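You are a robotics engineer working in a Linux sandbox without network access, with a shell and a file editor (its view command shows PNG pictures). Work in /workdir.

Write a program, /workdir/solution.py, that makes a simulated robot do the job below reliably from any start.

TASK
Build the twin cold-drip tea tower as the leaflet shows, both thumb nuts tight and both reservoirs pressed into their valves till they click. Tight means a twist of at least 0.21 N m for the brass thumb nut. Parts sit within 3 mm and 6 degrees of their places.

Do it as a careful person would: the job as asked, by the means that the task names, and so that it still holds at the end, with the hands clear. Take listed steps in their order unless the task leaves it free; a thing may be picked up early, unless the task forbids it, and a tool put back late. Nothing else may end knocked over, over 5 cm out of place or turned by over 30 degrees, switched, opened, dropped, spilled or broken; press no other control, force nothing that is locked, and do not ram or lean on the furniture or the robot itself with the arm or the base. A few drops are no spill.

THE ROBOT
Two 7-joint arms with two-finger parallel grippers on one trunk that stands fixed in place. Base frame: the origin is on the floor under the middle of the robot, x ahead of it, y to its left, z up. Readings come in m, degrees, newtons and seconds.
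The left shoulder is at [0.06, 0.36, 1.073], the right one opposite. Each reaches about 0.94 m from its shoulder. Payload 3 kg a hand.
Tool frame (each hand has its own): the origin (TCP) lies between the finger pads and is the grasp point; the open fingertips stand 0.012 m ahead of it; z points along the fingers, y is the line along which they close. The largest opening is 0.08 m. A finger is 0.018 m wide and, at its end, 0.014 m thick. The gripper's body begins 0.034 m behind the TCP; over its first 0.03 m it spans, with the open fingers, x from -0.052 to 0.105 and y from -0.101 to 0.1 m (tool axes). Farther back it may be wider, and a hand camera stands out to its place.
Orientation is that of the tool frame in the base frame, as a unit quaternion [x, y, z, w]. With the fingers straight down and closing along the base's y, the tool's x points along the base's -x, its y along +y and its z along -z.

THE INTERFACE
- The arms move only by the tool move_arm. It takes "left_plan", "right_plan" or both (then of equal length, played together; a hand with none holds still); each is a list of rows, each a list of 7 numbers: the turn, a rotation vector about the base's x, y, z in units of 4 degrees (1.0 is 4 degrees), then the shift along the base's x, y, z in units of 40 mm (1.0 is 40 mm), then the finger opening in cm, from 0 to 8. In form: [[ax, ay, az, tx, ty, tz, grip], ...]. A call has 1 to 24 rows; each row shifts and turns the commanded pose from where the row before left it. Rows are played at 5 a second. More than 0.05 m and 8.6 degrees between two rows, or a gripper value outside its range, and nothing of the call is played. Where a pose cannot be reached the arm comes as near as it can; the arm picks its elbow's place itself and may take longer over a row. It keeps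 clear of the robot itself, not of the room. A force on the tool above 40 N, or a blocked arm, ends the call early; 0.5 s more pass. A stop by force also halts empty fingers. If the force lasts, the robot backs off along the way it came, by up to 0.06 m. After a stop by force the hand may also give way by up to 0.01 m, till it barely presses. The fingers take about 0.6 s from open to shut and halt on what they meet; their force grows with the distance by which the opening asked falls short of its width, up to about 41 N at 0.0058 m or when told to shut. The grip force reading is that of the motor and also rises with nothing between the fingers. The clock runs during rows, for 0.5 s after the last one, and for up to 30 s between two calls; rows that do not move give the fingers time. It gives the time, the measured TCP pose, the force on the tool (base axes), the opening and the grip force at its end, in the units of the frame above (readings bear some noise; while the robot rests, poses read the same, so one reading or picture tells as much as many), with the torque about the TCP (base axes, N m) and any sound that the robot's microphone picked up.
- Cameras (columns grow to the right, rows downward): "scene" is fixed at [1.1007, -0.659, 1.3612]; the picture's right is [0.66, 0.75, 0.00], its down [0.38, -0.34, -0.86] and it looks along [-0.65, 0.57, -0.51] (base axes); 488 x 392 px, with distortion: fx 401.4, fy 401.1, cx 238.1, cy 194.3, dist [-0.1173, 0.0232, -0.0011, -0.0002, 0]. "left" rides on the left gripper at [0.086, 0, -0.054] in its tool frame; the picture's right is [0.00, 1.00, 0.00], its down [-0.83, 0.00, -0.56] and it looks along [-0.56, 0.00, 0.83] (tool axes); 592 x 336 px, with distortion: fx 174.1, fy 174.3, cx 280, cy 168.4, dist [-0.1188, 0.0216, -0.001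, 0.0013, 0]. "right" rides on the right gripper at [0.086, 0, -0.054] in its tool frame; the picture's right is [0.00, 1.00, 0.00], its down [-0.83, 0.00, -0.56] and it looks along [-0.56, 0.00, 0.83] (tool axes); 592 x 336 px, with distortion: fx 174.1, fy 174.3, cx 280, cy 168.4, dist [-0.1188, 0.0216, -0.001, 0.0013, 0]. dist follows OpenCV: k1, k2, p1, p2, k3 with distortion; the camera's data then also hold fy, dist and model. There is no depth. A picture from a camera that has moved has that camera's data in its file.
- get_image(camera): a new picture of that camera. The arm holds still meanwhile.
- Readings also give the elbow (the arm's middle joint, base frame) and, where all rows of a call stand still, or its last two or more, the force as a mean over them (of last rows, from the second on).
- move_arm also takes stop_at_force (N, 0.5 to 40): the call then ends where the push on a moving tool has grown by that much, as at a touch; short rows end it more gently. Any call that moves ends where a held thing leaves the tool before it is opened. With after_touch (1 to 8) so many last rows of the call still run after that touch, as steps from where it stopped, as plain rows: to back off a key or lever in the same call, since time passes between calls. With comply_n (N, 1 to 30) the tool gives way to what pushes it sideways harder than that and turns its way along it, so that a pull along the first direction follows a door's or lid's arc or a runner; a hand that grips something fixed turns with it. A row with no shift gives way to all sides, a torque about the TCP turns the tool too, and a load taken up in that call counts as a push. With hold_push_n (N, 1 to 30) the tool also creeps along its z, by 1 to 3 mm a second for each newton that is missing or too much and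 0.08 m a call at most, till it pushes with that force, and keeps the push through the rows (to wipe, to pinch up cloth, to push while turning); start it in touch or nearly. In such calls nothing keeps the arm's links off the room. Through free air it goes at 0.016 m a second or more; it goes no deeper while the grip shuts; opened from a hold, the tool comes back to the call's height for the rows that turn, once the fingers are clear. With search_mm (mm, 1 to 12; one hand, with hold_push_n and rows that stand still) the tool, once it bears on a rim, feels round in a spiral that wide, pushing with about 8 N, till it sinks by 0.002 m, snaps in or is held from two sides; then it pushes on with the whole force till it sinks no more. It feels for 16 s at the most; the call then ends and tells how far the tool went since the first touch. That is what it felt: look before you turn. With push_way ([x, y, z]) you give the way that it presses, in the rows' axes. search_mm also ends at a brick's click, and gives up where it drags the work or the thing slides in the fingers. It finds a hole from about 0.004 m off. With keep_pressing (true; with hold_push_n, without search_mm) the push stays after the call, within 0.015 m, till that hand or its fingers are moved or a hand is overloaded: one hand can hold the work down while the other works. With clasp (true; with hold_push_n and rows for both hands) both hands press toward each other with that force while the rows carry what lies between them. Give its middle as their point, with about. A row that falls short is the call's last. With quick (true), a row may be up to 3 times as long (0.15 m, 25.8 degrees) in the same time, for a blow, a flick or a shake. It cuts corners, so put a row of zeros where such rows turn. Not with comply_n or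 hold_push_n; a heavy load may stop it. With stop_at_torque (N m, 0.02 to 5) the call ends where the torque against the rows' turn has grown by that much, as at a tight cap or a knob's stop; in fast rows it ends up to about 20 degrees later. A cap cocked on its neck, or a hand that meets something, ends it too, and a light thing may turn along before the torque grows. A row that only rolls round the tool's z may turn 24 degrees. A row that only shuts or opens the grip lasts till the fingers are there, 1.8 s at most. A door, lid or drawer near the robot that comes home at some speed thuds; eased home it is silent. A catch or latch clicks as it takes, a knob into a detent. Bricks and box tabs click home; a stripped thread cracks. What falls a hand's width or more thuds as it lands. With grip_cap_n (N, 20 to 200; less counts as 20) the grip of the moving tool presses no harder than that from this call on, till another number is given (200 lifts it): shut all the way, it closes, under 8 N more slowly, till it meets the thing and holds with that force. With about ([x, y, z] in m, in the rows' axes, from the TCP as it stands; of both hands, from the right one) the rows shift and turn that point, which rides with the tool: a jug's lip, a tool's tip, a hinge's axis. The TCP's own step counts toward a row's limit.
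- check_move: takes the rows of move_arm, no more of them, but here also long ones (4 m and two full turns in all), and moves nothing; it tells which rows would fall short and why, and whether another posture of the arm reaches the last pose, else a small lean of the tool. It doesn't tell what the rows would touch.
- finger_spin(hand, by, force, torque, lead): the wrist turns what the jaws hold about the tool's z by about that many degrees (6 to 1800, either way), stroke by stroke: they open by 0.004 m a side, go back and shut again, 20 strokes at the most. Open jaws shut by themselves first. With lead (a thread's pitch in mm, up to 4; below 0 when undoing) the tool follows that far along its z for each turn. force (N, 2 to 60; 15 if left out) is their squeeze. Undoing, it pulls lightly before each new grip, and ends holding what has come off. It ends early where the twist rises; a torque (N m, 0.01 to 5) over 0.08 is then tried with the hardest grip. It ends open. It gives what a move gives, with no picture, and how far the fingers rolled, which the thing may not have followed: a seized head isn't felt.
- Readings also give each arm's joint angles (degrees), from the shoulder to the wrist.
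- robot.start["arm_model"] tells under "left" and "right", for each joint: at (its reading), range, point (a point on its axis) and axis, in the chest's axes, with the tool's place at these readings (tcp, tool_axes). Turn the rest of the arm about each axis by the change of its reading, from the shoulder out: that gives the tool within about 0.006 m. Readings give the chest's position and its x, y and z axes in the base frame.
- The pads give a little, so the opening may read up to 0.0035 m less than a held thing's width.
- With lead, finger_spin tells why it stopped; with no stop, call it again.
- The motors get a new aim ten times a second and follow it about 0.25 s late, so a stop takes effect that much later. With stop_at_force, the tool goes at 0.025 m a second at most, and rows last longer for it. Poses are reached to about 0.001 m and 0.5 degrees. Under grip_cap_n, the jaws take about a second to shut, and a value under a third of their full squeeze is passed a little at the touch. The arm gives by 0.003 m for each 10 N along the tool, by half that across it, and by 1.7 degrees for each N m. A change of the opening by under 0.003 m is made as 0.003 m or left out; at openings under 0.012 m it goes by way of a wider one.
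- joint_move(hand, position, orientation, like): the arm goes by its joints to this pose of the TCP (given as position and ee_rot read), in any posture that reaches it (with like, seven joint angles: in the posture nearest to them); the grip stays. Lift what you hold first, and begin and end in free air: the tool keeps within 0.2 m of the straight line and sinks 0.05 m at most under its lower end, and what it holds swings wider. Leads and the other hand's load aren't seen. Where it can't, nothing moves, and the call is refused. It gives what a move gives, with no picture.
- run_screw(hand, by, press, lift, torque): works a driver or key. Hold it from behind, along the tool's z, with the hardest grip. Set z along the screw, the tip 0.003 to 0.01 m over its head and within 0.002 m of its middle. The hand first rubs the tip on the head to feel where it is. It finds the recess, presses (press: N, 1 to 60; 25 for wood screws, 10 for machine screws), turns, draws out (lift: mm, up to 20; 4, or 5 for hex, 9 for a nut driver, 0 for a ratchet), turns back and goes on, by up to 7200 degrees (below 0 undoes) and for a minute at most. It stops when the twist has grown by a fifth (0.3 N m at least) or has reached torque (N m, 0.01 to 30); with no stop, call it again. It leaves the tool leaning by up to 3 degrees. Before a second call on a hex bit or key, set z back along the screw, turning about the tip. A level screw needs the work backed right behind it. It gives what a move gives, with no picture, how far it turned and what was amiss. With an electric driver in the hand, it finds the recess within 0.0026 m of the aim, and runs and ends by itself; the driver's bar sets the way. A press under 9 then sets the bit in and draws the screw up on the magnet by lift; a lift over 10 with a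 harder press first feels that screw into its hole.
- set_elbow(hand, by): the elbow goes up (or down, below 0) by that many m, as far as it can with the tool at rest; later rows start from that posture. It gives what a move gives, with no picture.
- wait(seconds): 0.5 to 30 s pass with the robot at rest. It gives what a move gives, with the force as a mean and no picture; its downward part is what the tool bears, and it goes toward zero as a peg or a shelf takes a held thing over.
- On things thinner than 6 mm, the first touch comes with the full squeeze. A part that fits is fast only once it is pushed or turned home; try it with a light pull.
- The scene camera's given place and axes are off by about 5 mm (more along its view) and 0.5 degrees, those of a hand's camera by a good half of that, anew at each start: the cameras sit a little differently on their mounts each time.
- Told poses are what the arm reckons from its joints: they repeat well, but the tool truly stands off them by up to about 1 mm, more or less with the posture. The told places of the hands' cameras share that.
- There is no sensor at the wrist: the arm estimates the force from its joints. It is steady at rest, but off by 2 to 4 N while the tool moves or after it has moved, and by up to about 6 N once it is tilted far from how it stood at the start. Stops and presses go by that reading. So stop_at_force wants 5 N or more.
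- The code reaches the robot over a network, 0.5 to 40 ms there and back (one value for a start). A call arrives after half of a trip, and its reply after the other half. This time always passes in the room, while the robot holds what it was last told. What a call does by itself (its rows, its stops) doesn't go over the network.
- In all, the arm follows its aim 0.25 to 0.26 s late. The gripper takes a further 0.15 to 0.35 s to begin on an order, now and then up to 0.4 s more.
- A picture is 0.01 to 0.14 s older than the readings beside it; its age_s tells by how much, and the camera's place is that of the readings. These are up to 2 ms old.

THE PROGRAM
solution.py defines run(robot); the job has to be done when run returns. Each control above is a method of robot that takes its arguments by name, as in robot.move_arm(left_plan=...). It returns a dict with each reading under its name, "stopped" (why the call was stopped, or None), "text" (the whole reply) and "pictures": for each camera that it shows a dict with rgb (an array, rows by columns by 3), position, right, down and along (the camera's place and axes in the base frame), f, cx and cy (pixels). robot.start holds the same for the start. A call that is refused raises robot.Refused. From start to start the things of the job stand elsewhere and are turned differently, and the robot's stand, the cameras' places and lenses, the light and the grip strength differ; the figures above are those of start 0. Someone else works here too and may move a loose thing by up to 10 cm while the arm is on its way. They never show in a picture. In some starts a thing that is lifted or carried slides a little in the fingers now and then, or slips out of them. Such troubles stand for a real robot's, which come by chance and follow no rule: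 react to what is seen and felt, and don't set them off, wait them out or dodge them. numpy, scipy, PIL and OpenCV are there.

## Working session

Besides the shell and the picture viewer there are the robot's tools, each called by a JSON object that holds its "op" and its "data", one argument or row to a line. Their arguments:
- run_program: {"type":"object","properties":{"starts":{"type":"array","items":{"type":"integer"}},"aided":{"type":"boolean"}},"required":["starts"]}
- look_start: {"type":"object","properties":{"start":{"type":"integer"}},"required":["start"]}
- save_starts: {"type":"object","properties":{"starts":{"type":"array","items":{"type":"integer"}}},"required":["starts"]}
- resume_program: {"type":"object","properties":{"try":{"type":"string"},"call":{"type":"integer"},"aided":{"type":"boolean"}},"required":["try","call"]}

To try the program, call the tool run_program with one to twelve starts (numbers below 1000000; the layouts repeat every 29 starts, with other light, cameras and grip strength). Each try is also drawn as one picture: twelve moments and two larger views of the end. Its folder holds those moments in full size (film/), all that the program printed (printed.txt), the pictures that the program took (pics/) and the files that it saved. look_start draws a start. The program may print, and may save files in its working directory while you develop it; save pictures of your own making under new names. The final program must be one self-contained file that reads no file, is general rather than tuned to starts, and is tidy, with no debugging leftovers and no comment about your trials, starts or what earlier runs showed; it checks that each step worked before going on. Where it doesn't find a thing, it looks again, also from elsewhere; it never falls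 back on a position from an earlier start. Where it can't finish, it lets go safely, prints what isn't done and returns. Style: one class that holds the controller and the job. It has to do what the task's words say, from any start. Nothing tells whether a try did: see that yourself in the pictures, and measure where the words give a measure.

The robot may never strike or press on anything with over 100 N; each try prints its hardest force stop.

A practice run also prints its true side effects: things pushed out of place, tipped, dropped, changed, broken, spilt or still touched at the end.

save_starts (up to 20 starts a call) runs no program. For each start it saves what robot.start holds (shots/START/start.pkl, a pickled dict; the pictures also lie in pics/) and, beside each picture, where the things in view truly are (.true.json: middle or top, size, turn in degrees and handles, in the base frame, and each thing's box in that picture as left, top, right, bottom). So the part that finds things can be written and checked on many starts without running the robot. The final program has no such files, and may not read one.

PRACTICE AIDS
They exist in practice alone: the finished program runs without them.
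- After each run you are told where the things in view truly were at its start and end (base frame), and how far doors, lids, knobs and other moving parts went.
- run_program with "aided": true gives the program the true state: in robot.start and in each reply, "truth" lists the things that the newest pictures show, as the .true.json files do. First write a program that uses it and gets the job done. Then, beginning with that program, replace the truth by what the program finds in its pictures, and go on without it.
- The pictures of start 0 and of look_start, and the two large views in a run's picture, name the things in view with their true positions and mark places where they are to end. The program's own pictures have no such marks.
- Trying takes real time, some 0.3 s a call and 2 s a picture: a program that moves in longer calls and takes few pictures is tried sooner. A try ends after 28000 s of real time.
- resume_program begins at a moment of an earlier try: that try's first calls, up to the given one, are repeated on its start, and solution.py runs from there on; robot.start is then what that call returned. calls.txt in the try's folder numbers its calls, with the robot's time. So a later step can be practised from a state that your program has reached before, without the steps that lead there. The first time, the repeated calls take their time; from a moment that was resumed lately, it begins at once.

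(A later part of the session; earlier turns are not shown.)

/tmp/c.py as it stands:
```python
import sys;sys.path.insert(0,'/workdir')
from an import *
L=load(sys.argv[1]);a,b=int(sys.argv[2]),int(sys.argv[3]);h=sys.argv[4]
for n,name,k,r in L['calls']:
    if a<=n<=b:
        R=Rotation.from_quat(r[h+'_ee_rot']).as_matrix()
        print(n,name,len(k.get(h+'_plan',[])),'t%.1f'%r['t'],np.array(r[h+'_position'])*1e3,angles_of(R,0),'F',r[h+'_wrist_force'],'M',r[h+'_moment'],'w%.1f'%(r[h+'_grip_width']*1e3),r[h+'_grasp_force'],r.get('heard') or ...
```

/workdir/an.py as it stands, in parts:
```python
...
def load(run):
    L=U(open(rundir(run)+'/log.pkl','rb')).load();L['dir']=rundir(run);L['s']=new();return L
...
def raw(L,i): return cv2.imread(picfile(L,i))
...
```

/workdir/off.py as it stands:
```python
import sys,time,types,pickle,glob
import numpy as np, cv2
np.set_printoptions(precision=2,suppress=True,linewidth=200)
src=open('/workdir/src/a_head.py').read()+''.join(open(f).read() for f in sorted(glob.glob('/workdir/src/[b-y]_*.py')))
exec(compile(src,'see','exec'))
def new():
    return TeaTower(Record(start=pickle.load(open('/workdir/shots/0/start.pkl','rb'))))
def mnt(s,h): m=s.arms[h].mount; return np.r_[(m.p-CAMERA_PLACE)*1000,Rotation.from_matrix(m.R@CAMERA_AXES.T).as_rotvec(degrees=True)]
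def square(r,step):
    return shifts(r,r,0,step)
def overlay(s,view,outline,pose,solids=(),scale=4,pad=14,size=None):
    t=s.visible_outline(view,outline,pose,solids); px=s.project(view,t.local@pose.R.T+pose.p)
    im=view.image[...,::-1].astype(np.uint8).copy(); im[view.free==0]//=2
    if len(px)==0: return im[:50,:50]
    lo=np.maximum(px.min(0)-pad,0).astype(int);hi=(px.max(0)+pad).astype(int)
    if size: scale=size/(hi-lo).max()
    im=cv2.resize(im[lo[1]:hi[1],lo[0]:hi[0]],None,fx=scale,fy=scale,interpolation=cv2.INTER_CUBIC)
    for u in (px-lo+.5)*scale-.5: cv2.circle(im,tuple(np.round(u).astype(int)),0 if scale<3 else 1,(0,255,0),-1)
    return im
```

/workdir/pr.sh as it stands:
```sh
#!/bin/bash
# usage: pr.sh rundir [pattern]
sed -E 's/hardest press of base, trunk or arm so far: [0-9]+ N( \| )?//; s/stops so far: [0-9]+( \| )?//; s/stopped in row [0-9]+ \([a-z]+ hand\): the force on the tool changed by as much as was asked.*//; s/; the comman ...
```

```bash
cd /workdir; for r in 029_start65 029_start73 029_start84 029_start78; do echo == $r; ./pr.sh $r 'Setback|!|TWIST|NUT|#[0-9]+ [a-z_]+:|While|spot [[]' | cut -c1-260; done
```

```text
== 029_start65
Setback: the left arm's move ended early (it met something on its way to the shelf).
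Setback: the left arm's move ended early (it met something on its way to the shelf).
Setback: the left arm's move ended early (it met something on its way to the shelf).
   !SLID #202 [15.2  0.6  8.1] tilt 1.9 w51.7 true-belief [ 0.4  1.  -0.1] tilt 2
   !SLID #249 [-0.1  0.5 -8.3] tilt 0.4 w52.0 true-belief [-0.8 -0.2  2. ] tilt 1
   !SLID #252 [-2.   0.5 -6.3] tilt 1.1 w52.0 true-belief [ 0.3 -0.6  0.3] tilt 1
   #272 move_arm: stopped in row 1 (left hand): the force on the tool passed its limit at 40 N (the readings are from after the stop)
   #274 move_arm: stopped in row 2 (left hand): the held thing left the tool
Setback: the brew glass slipped out of the fingers.
   #280 move_arm: heard: thud
  !TRUTH #281 brew glass [0.514, 0.059, 0.801] tilt 66 off 10
Setback: no brew glass can be reached.
Setback: the brew glass is not where it was.
Setback: the brew glass is not where it was.
Setback: no brew glass can be reached.
Setback: no brew glass can be reached.
Setback: the brew glass is not where it was.
Setback: the brew glass is not between the fingers.
== 029_start73
   !SLID #55 [ 3.2  0.1 -3.1] tilt 0.6 w55.4 true-belief [0.1 1.4 0.8] tilt 0
Setback: the left arm's move ended early (it met something on its way to the shelf).
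Setback: the left arm's move ended early (it met something on its way to the shelf).
   !SLID #437 [23.7  0.1 11.5] tilt 1.6 w52.2 true-belief [0.9 0.8 0.6] tilt 1
   #483 finger_spin: fingers rolled: 1000.0 | strokes: 7
   #485 finger_spin: fingers rolled: 900.0 | strokes: 6
   #487 finger_spin: fingers rolled: 307.0 | strokes: 4 | stopped: the twist at the wrist rose to the torque asked for
  TWIST 0.36 [-0.11, -0.16, -0.15, -0.15, -0.09, -0.04, -0.16, -0.17, 0.08, 0.22, 0.26, -0.08] [28.1, 28.1, 28.1, 28.1, 39.2]
  NUT short 3.8 z 992.6 True
   #539 finger_spin: fingers rolled: 1000.0 | strokes: 7
   #541 finger_spin: fingers rolled: 900.0 | strokes: 6
   #543 finger_spin: fingers rolled: 314.0 | strokes: 4 | stopped: the twist at the wrist rose to the torque asked for
  TWIST 0.45 [-0.24, -0.16, -0.09, -0.01, -0.03, -0.02, -0.04, 0.12, 0.28, 0.55, -0.08] [28.4, 28.4, 28.4, 39.2]
  NUT short 0.0 z 989.6 True
   #642 move_arm: heard: snap
   #672 move_arm: heard: snap
== 029_start84
   #415 move_arm: the right tool went since the first touch: [0.0, 0.0, 0.0] | stopped in row 2 (right hand): it sank and bears again, or is held from two sides
   !goal moved [-0.28  0.31  0.  ]
   #430 finger_spin: fingers rolled: 1010.0 | strokes: 7
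   #432 finger_spin: fingers rolled: 890.0 | strokes: 6
   #434 finger_spin: fingers rolled: 434.0 | strokes: 7
   #436 finger_spin: fingers rolled: 1.0 | strokes: 2 | stopped: the twist at the wrist rose to the torque asked for
  TWIST 0.32 [0.02, -0.01, 0.01, 0.01, 0.03, 0.05, 0.01, -0.01, 0.18, 0.22, 0.25, 0.44, 0.07] [28.2, 28.2, 28.2, 28.2, 28.2, 39.3]
  NUT short 2.5 z 991.0 True
   #490 finger_spin: fingers rolled: 990.0 | strokes: 7
   #492 finger_spin: fingers rolled: 900.0 | strokes: 6
   #494 finger_spin: fingers rolled: 307.0 | strokes: 4 | stopped: the twist at the wrist rose to the torque asked for
  TWIST 0.31 [0.06, 0.07, 0.05, 0.04, 0.09, 0.09, 0.11, 0.3, 0.37, 0.34, 0.38, 0.25, 0.53, 0.08] [28.2, 28.2, 28.2, 28.2, 28.2, 28.2, 39.3]
  NUT short 1.0 z 989.3 True
   #567 move_arm: the left tool went since the first touch: [-0.0018, 0.0015, 0.0001] | stopped in row 2 (left hand): it sank and bears again, or is held from two sides
   !goal moved [-1.51  1.11  0.  ]
   #599 move_arm: heard: snap | 
   #628 move_arm: heard: snap | 
== 029_start78
   !SLID #137 [35.4  0.3  5.8] tilt 2.8 w51.9 true-belief [ 0.4 -1.2 -0.1] tilt 3
   #159 move_arm: stopped in row 3 (left hand): the held thing left the tool
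Setback: the brew glass slipped out of the fingers.
   !SLID #381 [-42.   -0.1  21. ] tilt 0.9 w51.9 true-belief [-0.2  0.9  0.2] tilt 1
   !SLID #398 [-41.8  -0.   21.7] tilt 0.8 w51.9 true-belief [-0.5  0.2  0.2] tilt 1
   #447 finger_spin: fingers rolled: 1000.0 | strokes: 7
   #449 finger_spin: fingers rolled: 900.0 | strokes: 6
   #451 finger_spin: fingers rolled: 308.0 | strokes: 4 | stopped: the twist at the wrist rose to the torque asked for
  TWIST 0.36 [-0.1, -0.08, 0.09, 0.0, -0.03, -0.17, -0.32, -0.36, -0.09, -0.04, 0.08, 0.23, 0.31, -0.08] [28.1, 28.1, 28.1, 28.1, 28.1, 28.1, 39.1]
  NUT short 3.0 z 991.9 True
   #505 finger_spin: fingers rolled: 1000.0 | strokes: 7
   #507 finger_spin: fingers rolled: 900.0 | strokes: 6
   #509 finger_spin: fingers rolled: 307.0 | strokes: 4 | stopped: the twist at the wrist rose to the torque asked for
  TWIST 0.32 [-0.16, -0.07, -0.08, -0.13, -0.19, -0.29, -0.13, -0.19, 0.1, 0.05, 0.26, -0.16] [28.4, 28.4, 28.4, 28.4, 39.4]
  NUT short 0.8 z 990.5 True
   #568 move_arm: stopped in row 8 (left hand): the held thing left the tool
Setback: the valve slipped out of the fingers.
   #642 move_arm: heard: snap | 
   #669 move_arm: heard: snap | 
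   !SLID #723 [-1.4 -0.1  4.9] tilt 1.4 w14.8 true-belief [ 3.3 -1.3 -2.8] tilt 0
```

```bash
cd /workdir; sed -n '/FIT #[0-9]* brew/,$p' runs/029_start65/printed.txt | grep -v 'check_grip\|mount\|untwist\|find_tower' | cut -c1-250 | head -120
```

```text
 FIT #245 brew glass -0.042
   !SLID #249 [-0.1  0.5 -8.3] tilt 0.4 w52.0 true-belief [-0.8 -0.2  2. ] tilt 1
     aim          #249 p [517.8 -55.4 866.4] d [-0.1 -0.2 -0.1] [-0.   -0.01  0.07] q0.98 n212
   !SLID #252 [-2.   0.5 -6.3] tilt 1.1 w52.0 true-belief [ 0.3 -0.6  0.3] tilt 1
     aim          #252 p [517.9 -55.4 866.4] d [ 0.1 -0.2 -0.1] [-0.   -0.02  0.12] q0.96 n370
   grip #254 [-2.   0.5 -6.3] tilt 0.1 w52.0 true-belief [ 0.3 -0.1 -0.3] tilt 1
     aim          #254 p [517.9 -55.3 866.3] d [ 0.  -0.2 -0.2] [-0.01 -0.04  0.11] q0.95 n512
   home 916.7
   lower #257 945.7->921.7 at 920.7  F [0.3, 0.7, 0.0] M [0.05, 0.0, 0.23] w52.0
   lower #258 921.7->904.7 at 917.2 TOUCH F [0.0, 0.2, 0.2] M [0.1, -0.11, 0.28] w52.0
   fingers 64.0 -> 64.1 gf 0.1
     inspect      #262 p [475.8 -53.9 923.4] d [-0.1 -0.4  0.4] [0.02 0.02 0.  ] q0.79 n184
TAKE #262 t389 real804 brew glass left [513.  57. 831.] tilt 0 along 0 aside 0 roll 0 yaws -62 -40 gap 20.0 
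     approach.locate #266 p [513.   56.6 831.6] d [ 0.3 -0.2  0.3] [ 0.01 -0.01 -0.  ] q0.74 n113
     is_there     #266 p [513.   56.7 831.8] d [-0.1  0.1  0.2] [ 0.01 -0.01 -0.  ] q0.74 n114
     approach.locate #268 p [512.8  56.9 832.3] d [-0.2  0.3  0.7] [0.01 0.02 0.  ] q0.79 n342
     is_there     #268 p [512.7  57.2 832.6] d [-0.1  0.3  0.4] [0.   0.03 0.  ] q0.86 n227
   lower #270 855.3->825.3 at 825.2  F [-1.0, 1.6, -0.5] M [-0.12, -0.18, 0.29] w74.1
     is_there     #271 p [512.8  57.3 832.5] d [-0.   0.4  0.2] [-0.  0. -0.] q0.84 n261
   #272 move_arm: stopped in row 1 (left hand): the force on the tool passed its limit at 40 N (the readings are from after the stop); the commanded pose is now the measured one
   fingers 0.0 -> 53.6 gf 33.0
     grip         #273 p [ 0.6  0.6 -6.6] d [ 0.2  0.6 -0.3] [-0.12  0.04 -0.  ] q0.86 n199
   #274 move_arm: stopped in row 2 (left hand): the held thing left the tool; the commanded pose is now the measured one
Setback: the brew glass slipped out of the fingers.
   #280 move_arm: heard: thud
  !TRUTH #281 brew glass [0.514, 0.059, 0.801] tilt 66 off 10
SURVEY #294 tower [517.8 -55.4 766. ] -2.62 lid(384,188|0.79) lid(324,66|0.81) rese(301,-90|0.73) rese(708,-107|0.57) valv(704,58|0.90) valv(423,66|0.81) nut(568,-193|0.92) nut(804,-191|0.84) shel(848,94|0.98) spac(741,-24|0.92) spac(693,-17|0.86) fi
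Setback: no brew glass can be reached.
SURVEY #314 tower [517.9 -55.5 766. ] -2.69 lid(324,66|0.87) lid(384,188|0.84) rese(708,-107|0.69) rese(301,-90|0.65) valv(704,57|0.93) valv(423,65|0.90) nut(568,-193|0.89) nut(804,-191|0.85) shel(849,94|0.97) spac(693,-17|0.86) spac(741,-24|0.84) fi
TAKE #314 t464 real987 brew glass left [511.  66. 831.] tilt 0 along 0 aside 0 roll 0 yaws -57 -40 gap 22.3 
     approach.locate #320 p [510.7  69.5 831.4] d [-0.6  4.  -0. ] [ 0.  0. -0.] q0.41 n69
     is_there     #320 p [510.7  69.6 831.4] d [-0.1  0.1 -0. ] [ 0. -0. -0.] q0.41 n70
     approach.locate #322 p [513.8  71.2 831.1] d [ 3.1  1.7 -0.3] [ 0.01  0.   -0.  ] q0.30 n132
     is_there     #322 p [513.9  71.3 831. ] d [ 0.   0.2 -0.1] [0. 0. 0.] q0.28 n75
Setback: the brew glass is not where it was.
SURVEY #342 tower [518.  -55.5 766. ] -2.67 lid(324,66|0.84) lid(384,188|0.71) rese(301,-90|0.66) rese(708,-107|0.68) valv(423,66|0.88) valv(704,57|0.85) nut(568,-192|0.90) nut(804,-191|0.86) shel(849,94|0.97) spac(741,-24|0.90) spac(693,-17|0.90) fi
TAKE #342 t512 real1072 brew glass left [501.  56. 832.] tilt 0 along 0 aside 0 roll 0 yaws -63 -40 gap 20.3 
     approach.locate #349 p [509.4  67.5 832.2] d [ 8.7 11.2  0. ] [-0.  0. -0.] q0.35 n58
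     is_there     #349 p [509.2  67.7 832.2] d [-0.1  0.2  0. ] [-0. -0. -0.] q0.38 n62
     approach.locate #351 p [513.2  71.5 832.8] d [3.9 4.  0.5] [ 0.01  0.   -0.  ] q0.30 n139
     is_there     #351 p [513.1  71.6 832.9] d [-0.1  0.1  0.2] [0. 0. 0.] q0.29 n84
Setback: the brew glass is not where it was.
SURVEY #371 tower [517.9 -55.3 766. ] -2.65 lid(384,188|0.77) lid(324,66|0.80) rese(301,-90|0.78) rese(708,-107|0.58) valv(704,58|0.89) valv(423,66|0.84) nut(568,-193|0.90) nut(804,-191|0.80) shel(849,94|0.95) spac(741,-24|0.92) spac(693,-17|0.85) fi
Setback: no brew glass can be reached.
SURVEY #391 tower [517.9 -55.3 766. ] -2.68 lid(324,66|0.86) lid(384,188|0.85) rese(708,-107|0.69) rese(300,-90|0.68) valv(704,57|0.90) valv(423,66|0.89) nut(568,-193|0.89) nut(804,-191|0.78) shel(849,94|0.95) spac(693,-17|0.86) spac(741,-24|0.84) fi
Setback: no brew glass can be reached.
SURVEY #411 tower [518.  -55.4 766. ] -2.64 lid(324,66|0.85) lid(384,188|0.73) rese(301,-90|0.68) rese(708,-107|0.69) valv(423,66|0.86) valv(704,58|0.85) nut(568,-193|0.91) nut(804,-191|0.80) shel(849,94|0.97) spac(741,-24|0.87) spac(693,-17|0.83) fi
TAKE #411 t659 real1331 brew glass right [523.  74. 832.] tilt 0 along 0 aside 0 roll 0 yaws 43 31 gap 19.5 
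     approach.locate #418 p [523.1  63.7 831.8] d [  0.5 -10.1  -0.1] [ 0. -0. -0.] q0.28 n46
Setback: the brew glass is not where it was.
SURVEY #436 tower [517.9 -55.4 766. ] -2.66 lid(384,188|0.81) lid(324,66|0.84) rese(301,-90|0.75) rese(708,-107|0.56) valv(704,58|0.90) valv(423,65|0.81) nut(568,-193|0.91) nut(804,-191|0.87) shel(848,94|0.96) spac(741,-24|0.88) spac(693,-17|0.84) fi
TAKE #436 t708 real1417 brew glass left [500.  62. 832.] tilt 0 along 0 aside 0 roll 0 yaws -58 -40 gap 20.6 
     approach.locate #443 p [509.5  68.2 832.5] d [9.1 5.8 0.3] [-0. -0. -0.] q0.36 n59
     is_there     #443 p [509.8  67.8 832.7] d [ 0.3 -0.3  0.2] [ 0. -0. -0.] q0.35 n57
     approach.locate #445 p [513.4  71.5 831.7] d [ 4.   3.3 -0.8] [-0.    0.01  0.  ] q0.33 n147
     is_there     #445 p [513.5  71.3 831.4] d [ 0.1 -0.2 -0.4] [-0.    0.01  0.  ] q0.33 n92
   lower #447 854.7->824.7 at 824.9  F [-1.0, -0.7, -0.1] M [-0.04, -0.14, 0.26] w74.0
     is_there     #448 p [513.4  71.8 831.8] d [-0.   0.3  0.1] [ 0.01 -0.01 -0.  ] q0.19 n64
Setback: the brew glass is not between the fingers.
Not done: a brew glass is not fitted; a filter is not fitted; a filter is not fitted; a spacer is not fitted; a spacer is not fitted; a shelf is not fitted; a nut is not fitted; a nut is not fitted; a valve is not fitted; a valve is not fitted; a res
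END #453 t750 real1469 filled 4
```

View /workdir/runs/029_start65/film.png

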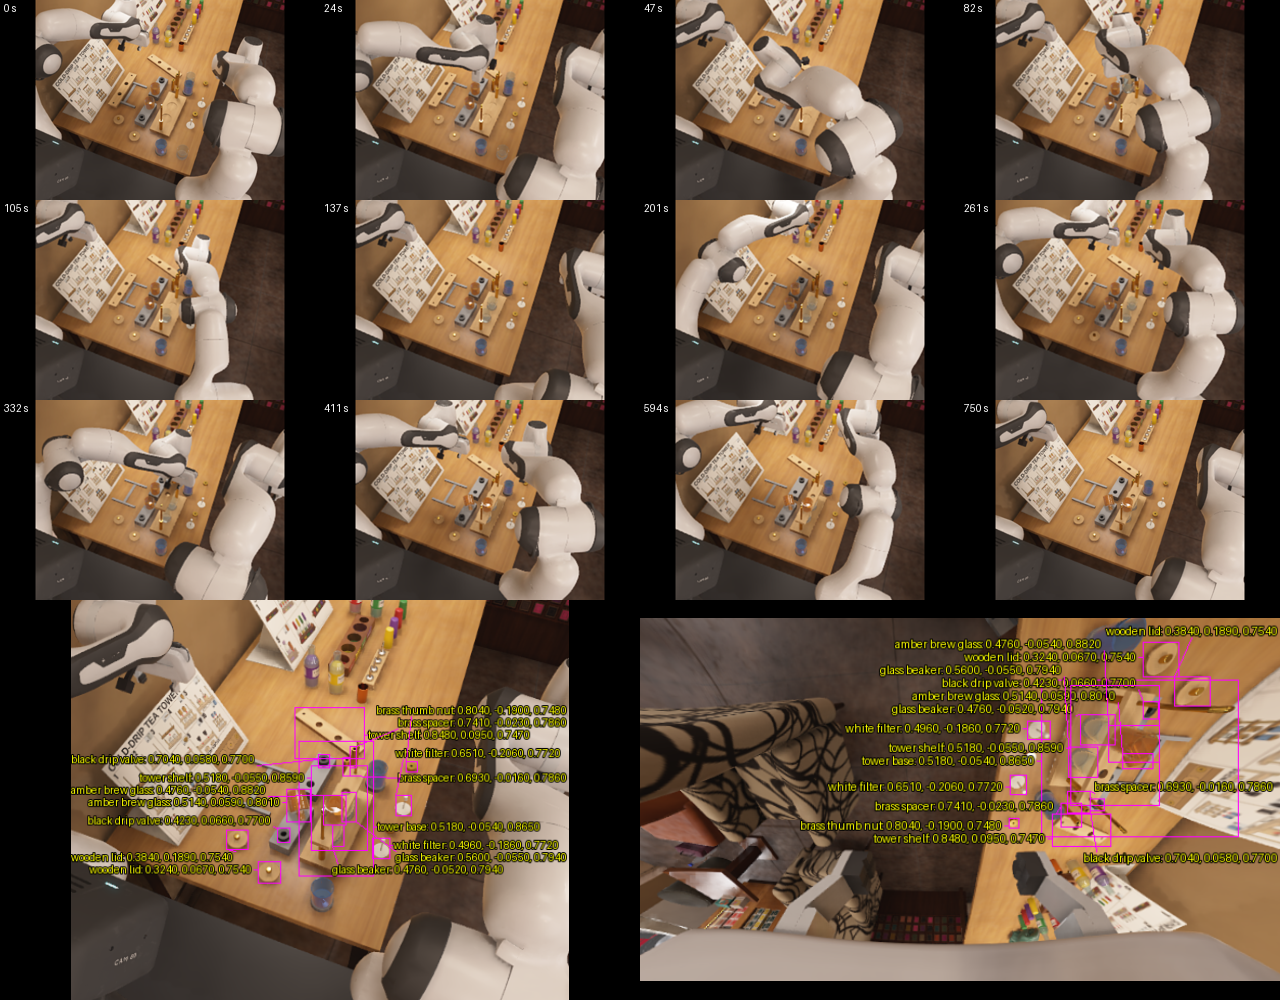

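```bash
cd /workdir; export OMP_NUM_THREADS=1; python /tmp/c.py 029_start65 262 284 left | cut -c1-260; sed -n 268,284p runs/029_start65/calls.txt | cut -c1-260; echo; python /tmp/c.py 029_start65 238 246 left | cut -c1-260; grep -n 'TAKE.*shelf' -A12 runs/029_start65/printed.txt | grep 'TAKE\|lower\|Setback\|guarded' | cut -c1-220;  grep -n 'TAKE.*shelf' -A12 runs/029_start73/printed.txt | grep 'TAKE\|lower\|Setback\|guarded' | cut -c1-220
```

```text
263 move_arm 2 t390.8 [ 474.8  -51.9 1037.8] [-44.67  -0.8    0.45] F [-2.4, 0.2, 0.5] M [-0.08, -0.38, 0.13] w74.1 0.0  
264 move_arm 3 t391.9 [ 512.9   57.3 1038. ] [-62.1   -0.47  -0.12] F [-1.4, -0.7, 0.6] M [0.08, -0.21, 0.17] w74.1 0.0  
265 move_arm 6 t393.6 [513.4  57.6 964.6] [-61.85  -0.22  -0.14] F [-1.4, -0.2, 0.4] M [0.12, -0.17, 0.22] w74.1 0.1  
267 move_arm 6 t395.3 [513.2  57.7 864.4] [-61.75   0.04  -0.16] F [0.4, 1.2, -0.3] M [-0.19, -0.09, 0.25] w74.1 0.0  
269 move_arm 1 t396.2 [513.7  57.8 855.9] [-61.75   0.04  -0.16] F [-0.5, 1.7, -0.5] M [-0.13, -0.2, 0.29] w74.1 0.1  
270 move_arm 7 t398.1 [513.2  57.4 825.3] [-61.75   0.14  -0.22] F [-1.0, 1.6, -0.5] M [-0.12, -0.18, 0.29] w74.1 0.0  
272 move_arm 3 t399.1 [513.2  57.4 825.8] [-61.85   0.08  -0.31] F [-0.6, 1.7, -0.6] M [-0.2, -0.13, 0.15] w53.6 33.0  stopped in row 1 (left hand): the force on the tool passed its limit at 40 N (the readings are from after the stop); the commanded pose is no
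274 move_arm 8 t399.7 [513.5  57.5 832.2] [-61.85   0.08  -0.31] F [-1.2, 1.8, -2.3] M [-0.11, -0.31, 0.05] w53.6 32.6  stopped in row 2 (left hand): the held thing left the tool; the commanded pose is now the measured one
275 move_arm 6 t401.4 [ 513.3   57.4 1038. ] [-61.85   0.08  -0.31] F [0.6, -1.2, -1.2] M [0.07, -0.13, 0.05] w53.6 32.8  
276 move_arm 3 t402.6 [ 498.9  161.6 1085.2] [-41.11  -0.04  -0.11] F [-0.1, 0.5, -1.0] M [-0.03, -0.22, 0.14] w53.6 33.4  
277 move_arm 3 t403.7 [ 484.5  266.6 1131.6] [-20.39  -0.08  -0.45] F [-3.2, 0.6, -1.3] M [0.03, -0.48, 0.16] w53.6 32.6  
278 move_arm 3 t404.8 [ 470.2  370.6 1181. ] [-0.11 -0.23 -0.11] F [-0.3, -0.4, -0.6] M [0.04, -0.14, 0.16] w53.6 33.1  
279 move_arm 0 t405.5 [ 470.2  370.9 1180.8] [-0.11 -0.23 -0.11] F [-0.2, 0.3, 0.9] M [0.08, -0.15, 0.16] w53.6 32.9  
280 move_arm 10 t408.0 [ 409.5  186.3 1060.3] [-0.17 23.65 -0.27] F [-0.8, 1.2, 1.7] M [-0.14, -0.26, 0.16] w80.1 0.1 thud 
283 move_arm 6 t409.7 [ 480.8  186.1 1060. ] [0.23 0.34 0.12] F [-0.6, 0.7, -1.0] M [-0.12, -0.23, 0.17] w80.1 0.1  
268 395.3 s get_image
269 396.2 s move_arm
270 398.1 s move_arm
271 398.1 s get_image
272 399.1 s move_arm
273 399.1 s get_image
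274 399.7 s move_arm
275 401.4 s move_arm
276 402.6 s move_arm
277 403.7 s move_arm
278 404.8 s move_arm
279 405.5 s move_arm
280 408.0 s move_arm
281 408.0 s get_image
282 408.0 s get_image
283 409.7 s move_arm
284 409.7 s get_image

238 move_arm 6 t357.1 [615.   64.3 864.1] [-51.95  -0.05  -0.1 ] F [-0.4, -0.8, -0.2] M [0.08, -0.1, 0.17] w73.6 0.1  
240 move_arm 1 t358.0 [614.8  65.2 855.7] [-52.36  -0.05  -0.1 ] F [-1.4, -0.4, 0.6] M [-0.01, -0.21, 0.32] w73.6 0.1  
241 move_arm 7 t359.9 [614.9  65.2 825.6] [-52.36  -0.05  -0.1 ] F [-0.4, 1.8, 0.6] M [-0.12, -0.13, 0.17] w73.6 0.1  
243 move_arm 3 t361.9 [615.   65.4 826. ] [-52.36   0.     0.  ] F [-0.9, 2.2, 0.6] M [-0.14, -0.17, 0.2] w52.4 32.8  
245 move_arm 8 t364.1 [614.9  65.6 860.6] [-52.36   0.     0.  ] F [-2.2, 0.5, -1.1] M [0.03, -0.33, 0.05] w52.4 32.8  
246 move_arm 6 t365.9 [ 615.1   65.2 1101.5] [-52.36   0.     0.  ] F [-3.3, 0.5, -0.8] M [-0.02, -0.46, 0.1] w52.4 32.6  
62:TAKE #94 t131 real290 shelf left [848.  94. 753.] tilt 0 along 15 aside -11 roll 12 yaws -113 -3 gap 12.7 
68-   lower #106 784.5->754.5 at 762.3 TOUCH F [-1.8, 0.6, 1.7] M [0.0, -0.04, 0.33] w80.1
69-Setback: the left arm's move ended early (it met something on its way to the shelf).
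77:TAKE #126 t168 real377 shelf left [848.  94. 754.] tilt 0 along 25 aside 11 roll -12 yaws 67 -3 gap 22.1 
82-   lower #135 784.0->754.0 at 762.5 TOUCH F [-1.7, 0.5, 0.1] M [0.05, -0.29, 0.22] w80.1
83-Setback: the left arm's move ended early (it met something on its way to the shelf).
91:TAKE #155 t217 real474 shelf left [849.  94. 753.] tilt 20 along -5 aside -11 roll 12 yaws -113 -3 gap 15.9 
96-   lower #164 786.7->756.7 at 763.9 TOUCH F [-2.1, -1.4, -0.9] M [0.19, -0.3, 0.4] w80.1
97-Setback: the left arm's move ended early (it met something on its way to the shelf).
105:TAKE #184 t263 real567 shelf left [575. 253. 767.] tilt 10 along 15 aside -5 roll 4 yaws -3 -3 gap 5.3 
110-   lower #193 801.2->771.2 at 770.9  F [-1.2, 1.3, 1.4] M [-0.1, -0.26, 0.31] w74.0
114-   lower #197 771.3->806.3 at 806.3  F [-0.1, 2.4, -1.9] M [-0.22, -0.02, -0.07] w51.9
63:TAKE #95 t137 real297 shelf left [590. 237. 766.] tilt 0 along 25 aside 0 roll 0 yaws -2 -5 gap 4.4 
68-   lower #106 797.2->767.2 at 767.1  F [-1.0, 0.6, -0.4] M [-0.01, -0.15, -0.04] w64.1
72-   lower #110 767.2->802.2 at 801.9  F [0.0, 0.6, -3.4] M [-0.09, -0.17, 0.02] w51.8
287:TAKE #336 t474 real1087 shelf left [854.  97. 755.] tilt -10 along -45 aside -5 roll 8 yaws -80 -5 gap 24.0 
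292-   lower #346 786.8->756.8 at 761.0 TOUCH F [-1.1, 0.5, 0.6] M [-0.06, -0.01, 0.09] w74.2
293-Setback: the left arm's move ended early (it met something on its way to the shelf).
302:TAKE #367 t506 real1146 shelf left [854.  97. 755.] tilt -10 along -15 aside -5 roll 8 yaws -80 -5 gap 11.0 
308-   lower #377 786.6->756.6 at 760.4 TOUCH F [-0.3, 0.7, -0.2] M [-0.19, -0.15, 0.1] w74.2
309-Setback: the left arm's move ended early (it met something on its way to the shelf).
317:TAKE #397 t551 real1208 shelf left [854.  97. 755.] tilt 20 along 25 aside 5 roll -4 yaws 100 -5 gap 19.5 
322-   lower #406 787.4->757.4 at 758.1  F [-0.6, -0.9, 0.9] M [0.07, -0.13, 0.32] w73.8
326-   lower #410 757.6->792.6 at 791.7  F [-0.3, 0.6, -1.9] M [0.1, -0.25, -0.05] w52.2
```

```bash
cd /workdir; export OMP_NUM_THREADS=1; cat vw.py; python - <<'EOF'
from an import *
L=load('029_start65')
ids=[i for i in sorted(L['views']) if 266<=i<=294];print(ids)
ims=[raw(L,i) for i in ids[:10]]
cv2.imwrite('/tmp/a.png',np.vstack([np.hstack(ims[k:k+2]) for k in range(0,10,2)]))
EOF
```

```text
import pickle, cv2, numpy as np, glob, json, sys
def load(run):
    return pickle.load(open(glob.glob(f'/workdir/runs/{run}*')[0]+'/log.pkl','rb'))
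def bgr(p): return np.ascontiguousarray(p['rgb'][:,:,::-1])
def mont(ims,cols,name='/workdir/v/a.png',scale=1):
    ims=[cv2.resize(i,None,fx=scale,fy=scale,interpolation=cv2.INTER_CUBIC) if scale!=1 else i for i in ims]
    H=max(i.shape[0] for i in ims);W=max(i.shape[1] for i in ims)
    ims=[cv2.copyMakeBorder(i,0,H-i.shape[0],0,W-i.shape[1],0) for i in ims]
    while len(ims)%cols: ims.append(np.zeros_like(ims[0]))
    cv2.imwrite(name,np.vstack([np.hstack(ims[i:i+cols]) for i in range(0,len(ims),cols)]))
def proj(p,X):
    X=np.asarray(X,float); d=X-p['position']
    x=d@p['right'];y=d@p['down'];z=d@p['along']
    x=x/z;y=y/z;k1,k2,p1,p2,k3=p['dist'];r2=x*x+y*y;k=1+k1*r2+k2*r2*r2+k3*r2**3
    xd=x*k+2*p1*x*y+p2*(r2+2*x*x);yd=y*k+p1*(r2+2*y*y)+2*p2*x*y
    return np.stack([p['f']*xd+p['cx'],p['fy']*yd+p['cy']],-1)
def plane(p,o,u,v,ur,vr,res):
    a=np.arange(ur[0],ur[1],res);b=np.arange(vr[1],vr[0],-res)
    X=np.asarray(o)+a[None,:,None]*np.asarray(u)+b[:,None,None]*np.asarray(v)
    uv=proj(p,X).astype(np.float32)
    return cv2.remap(bgr(p),uv[...,0],uv[...,1],cv2.INTER_CUBIC)
def side(p,xy,zr,hw=0.04,res=0.0002,grid=0.01):
    d=np.r_[np.asarray(xy)-p['position'][:2],0];d/=np.linalg.norm(d);u=np.cross(d,[0,0,1])
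    im=plane(p,[xy[0],xy[1],0],u,[0,0,1],(-hw,hw),zr,res)
    for z in np.arange(np.ceil(zr[0]/grid)*grid,zr[1],grid):
        y=int(round((zr[1]-z)/res)); cv2.line(im,(0,y),(12,y),(0,255,0),1); cv2.putText(im,f'{z*1000:.0f}',(14,y+4),0,0.4,(0,255,0),1)
    for a in np.arange(-hw,hw,grid):
        x=int(round((a+hw)/res)); cv2.line(im,(x,0),(x,10),(0,255,0),1)
    return im
def og(p,z,xr,yr,res=0.0005):
    im=plane(p,[0,0,z],[1,0,0],[0,1,0],xr,yr,res)
    for x in np.arange(np.ceil(xr[0]/.02)*.02,xr[1],.02):
        c=int(round((x-xr[0])/res)); cv2.line(im,(c,0),(c,8),(0,255,0)); cv2.putText(im,f'{x*1000:.0f}',(c-10,20),0,0.35,(0,255,0))
    for y in np.arange(np.ceil(yr[0]/.02)*.02,yr[1],.02):
        c=int(round((yr[1]-y)/res)); cv2.line(im,(0,c),(8,c),(0,255,0)); cv2.putText(im,f'{y*1000:.0f}',(10,c+4),0,0.35,(0,255,0))
    return im
def hs(ims):
    H=max(i.shape[0] for i in ims); return np.hstack([cv2.copyMakeBorder(i,0,H-i.shape[0],0,2,0) for i in ims])
def vs(ims):
    W=max(i.shape[1] for i in ims); return np.vstack([cv2.copyMakeBorder(i,0,2,0,W-i.shape[1],0) for i in ims])
[266, 268, 271, 273, 281, 282, 284, 285, 287, 288, 290, 291, 293, 294]
```

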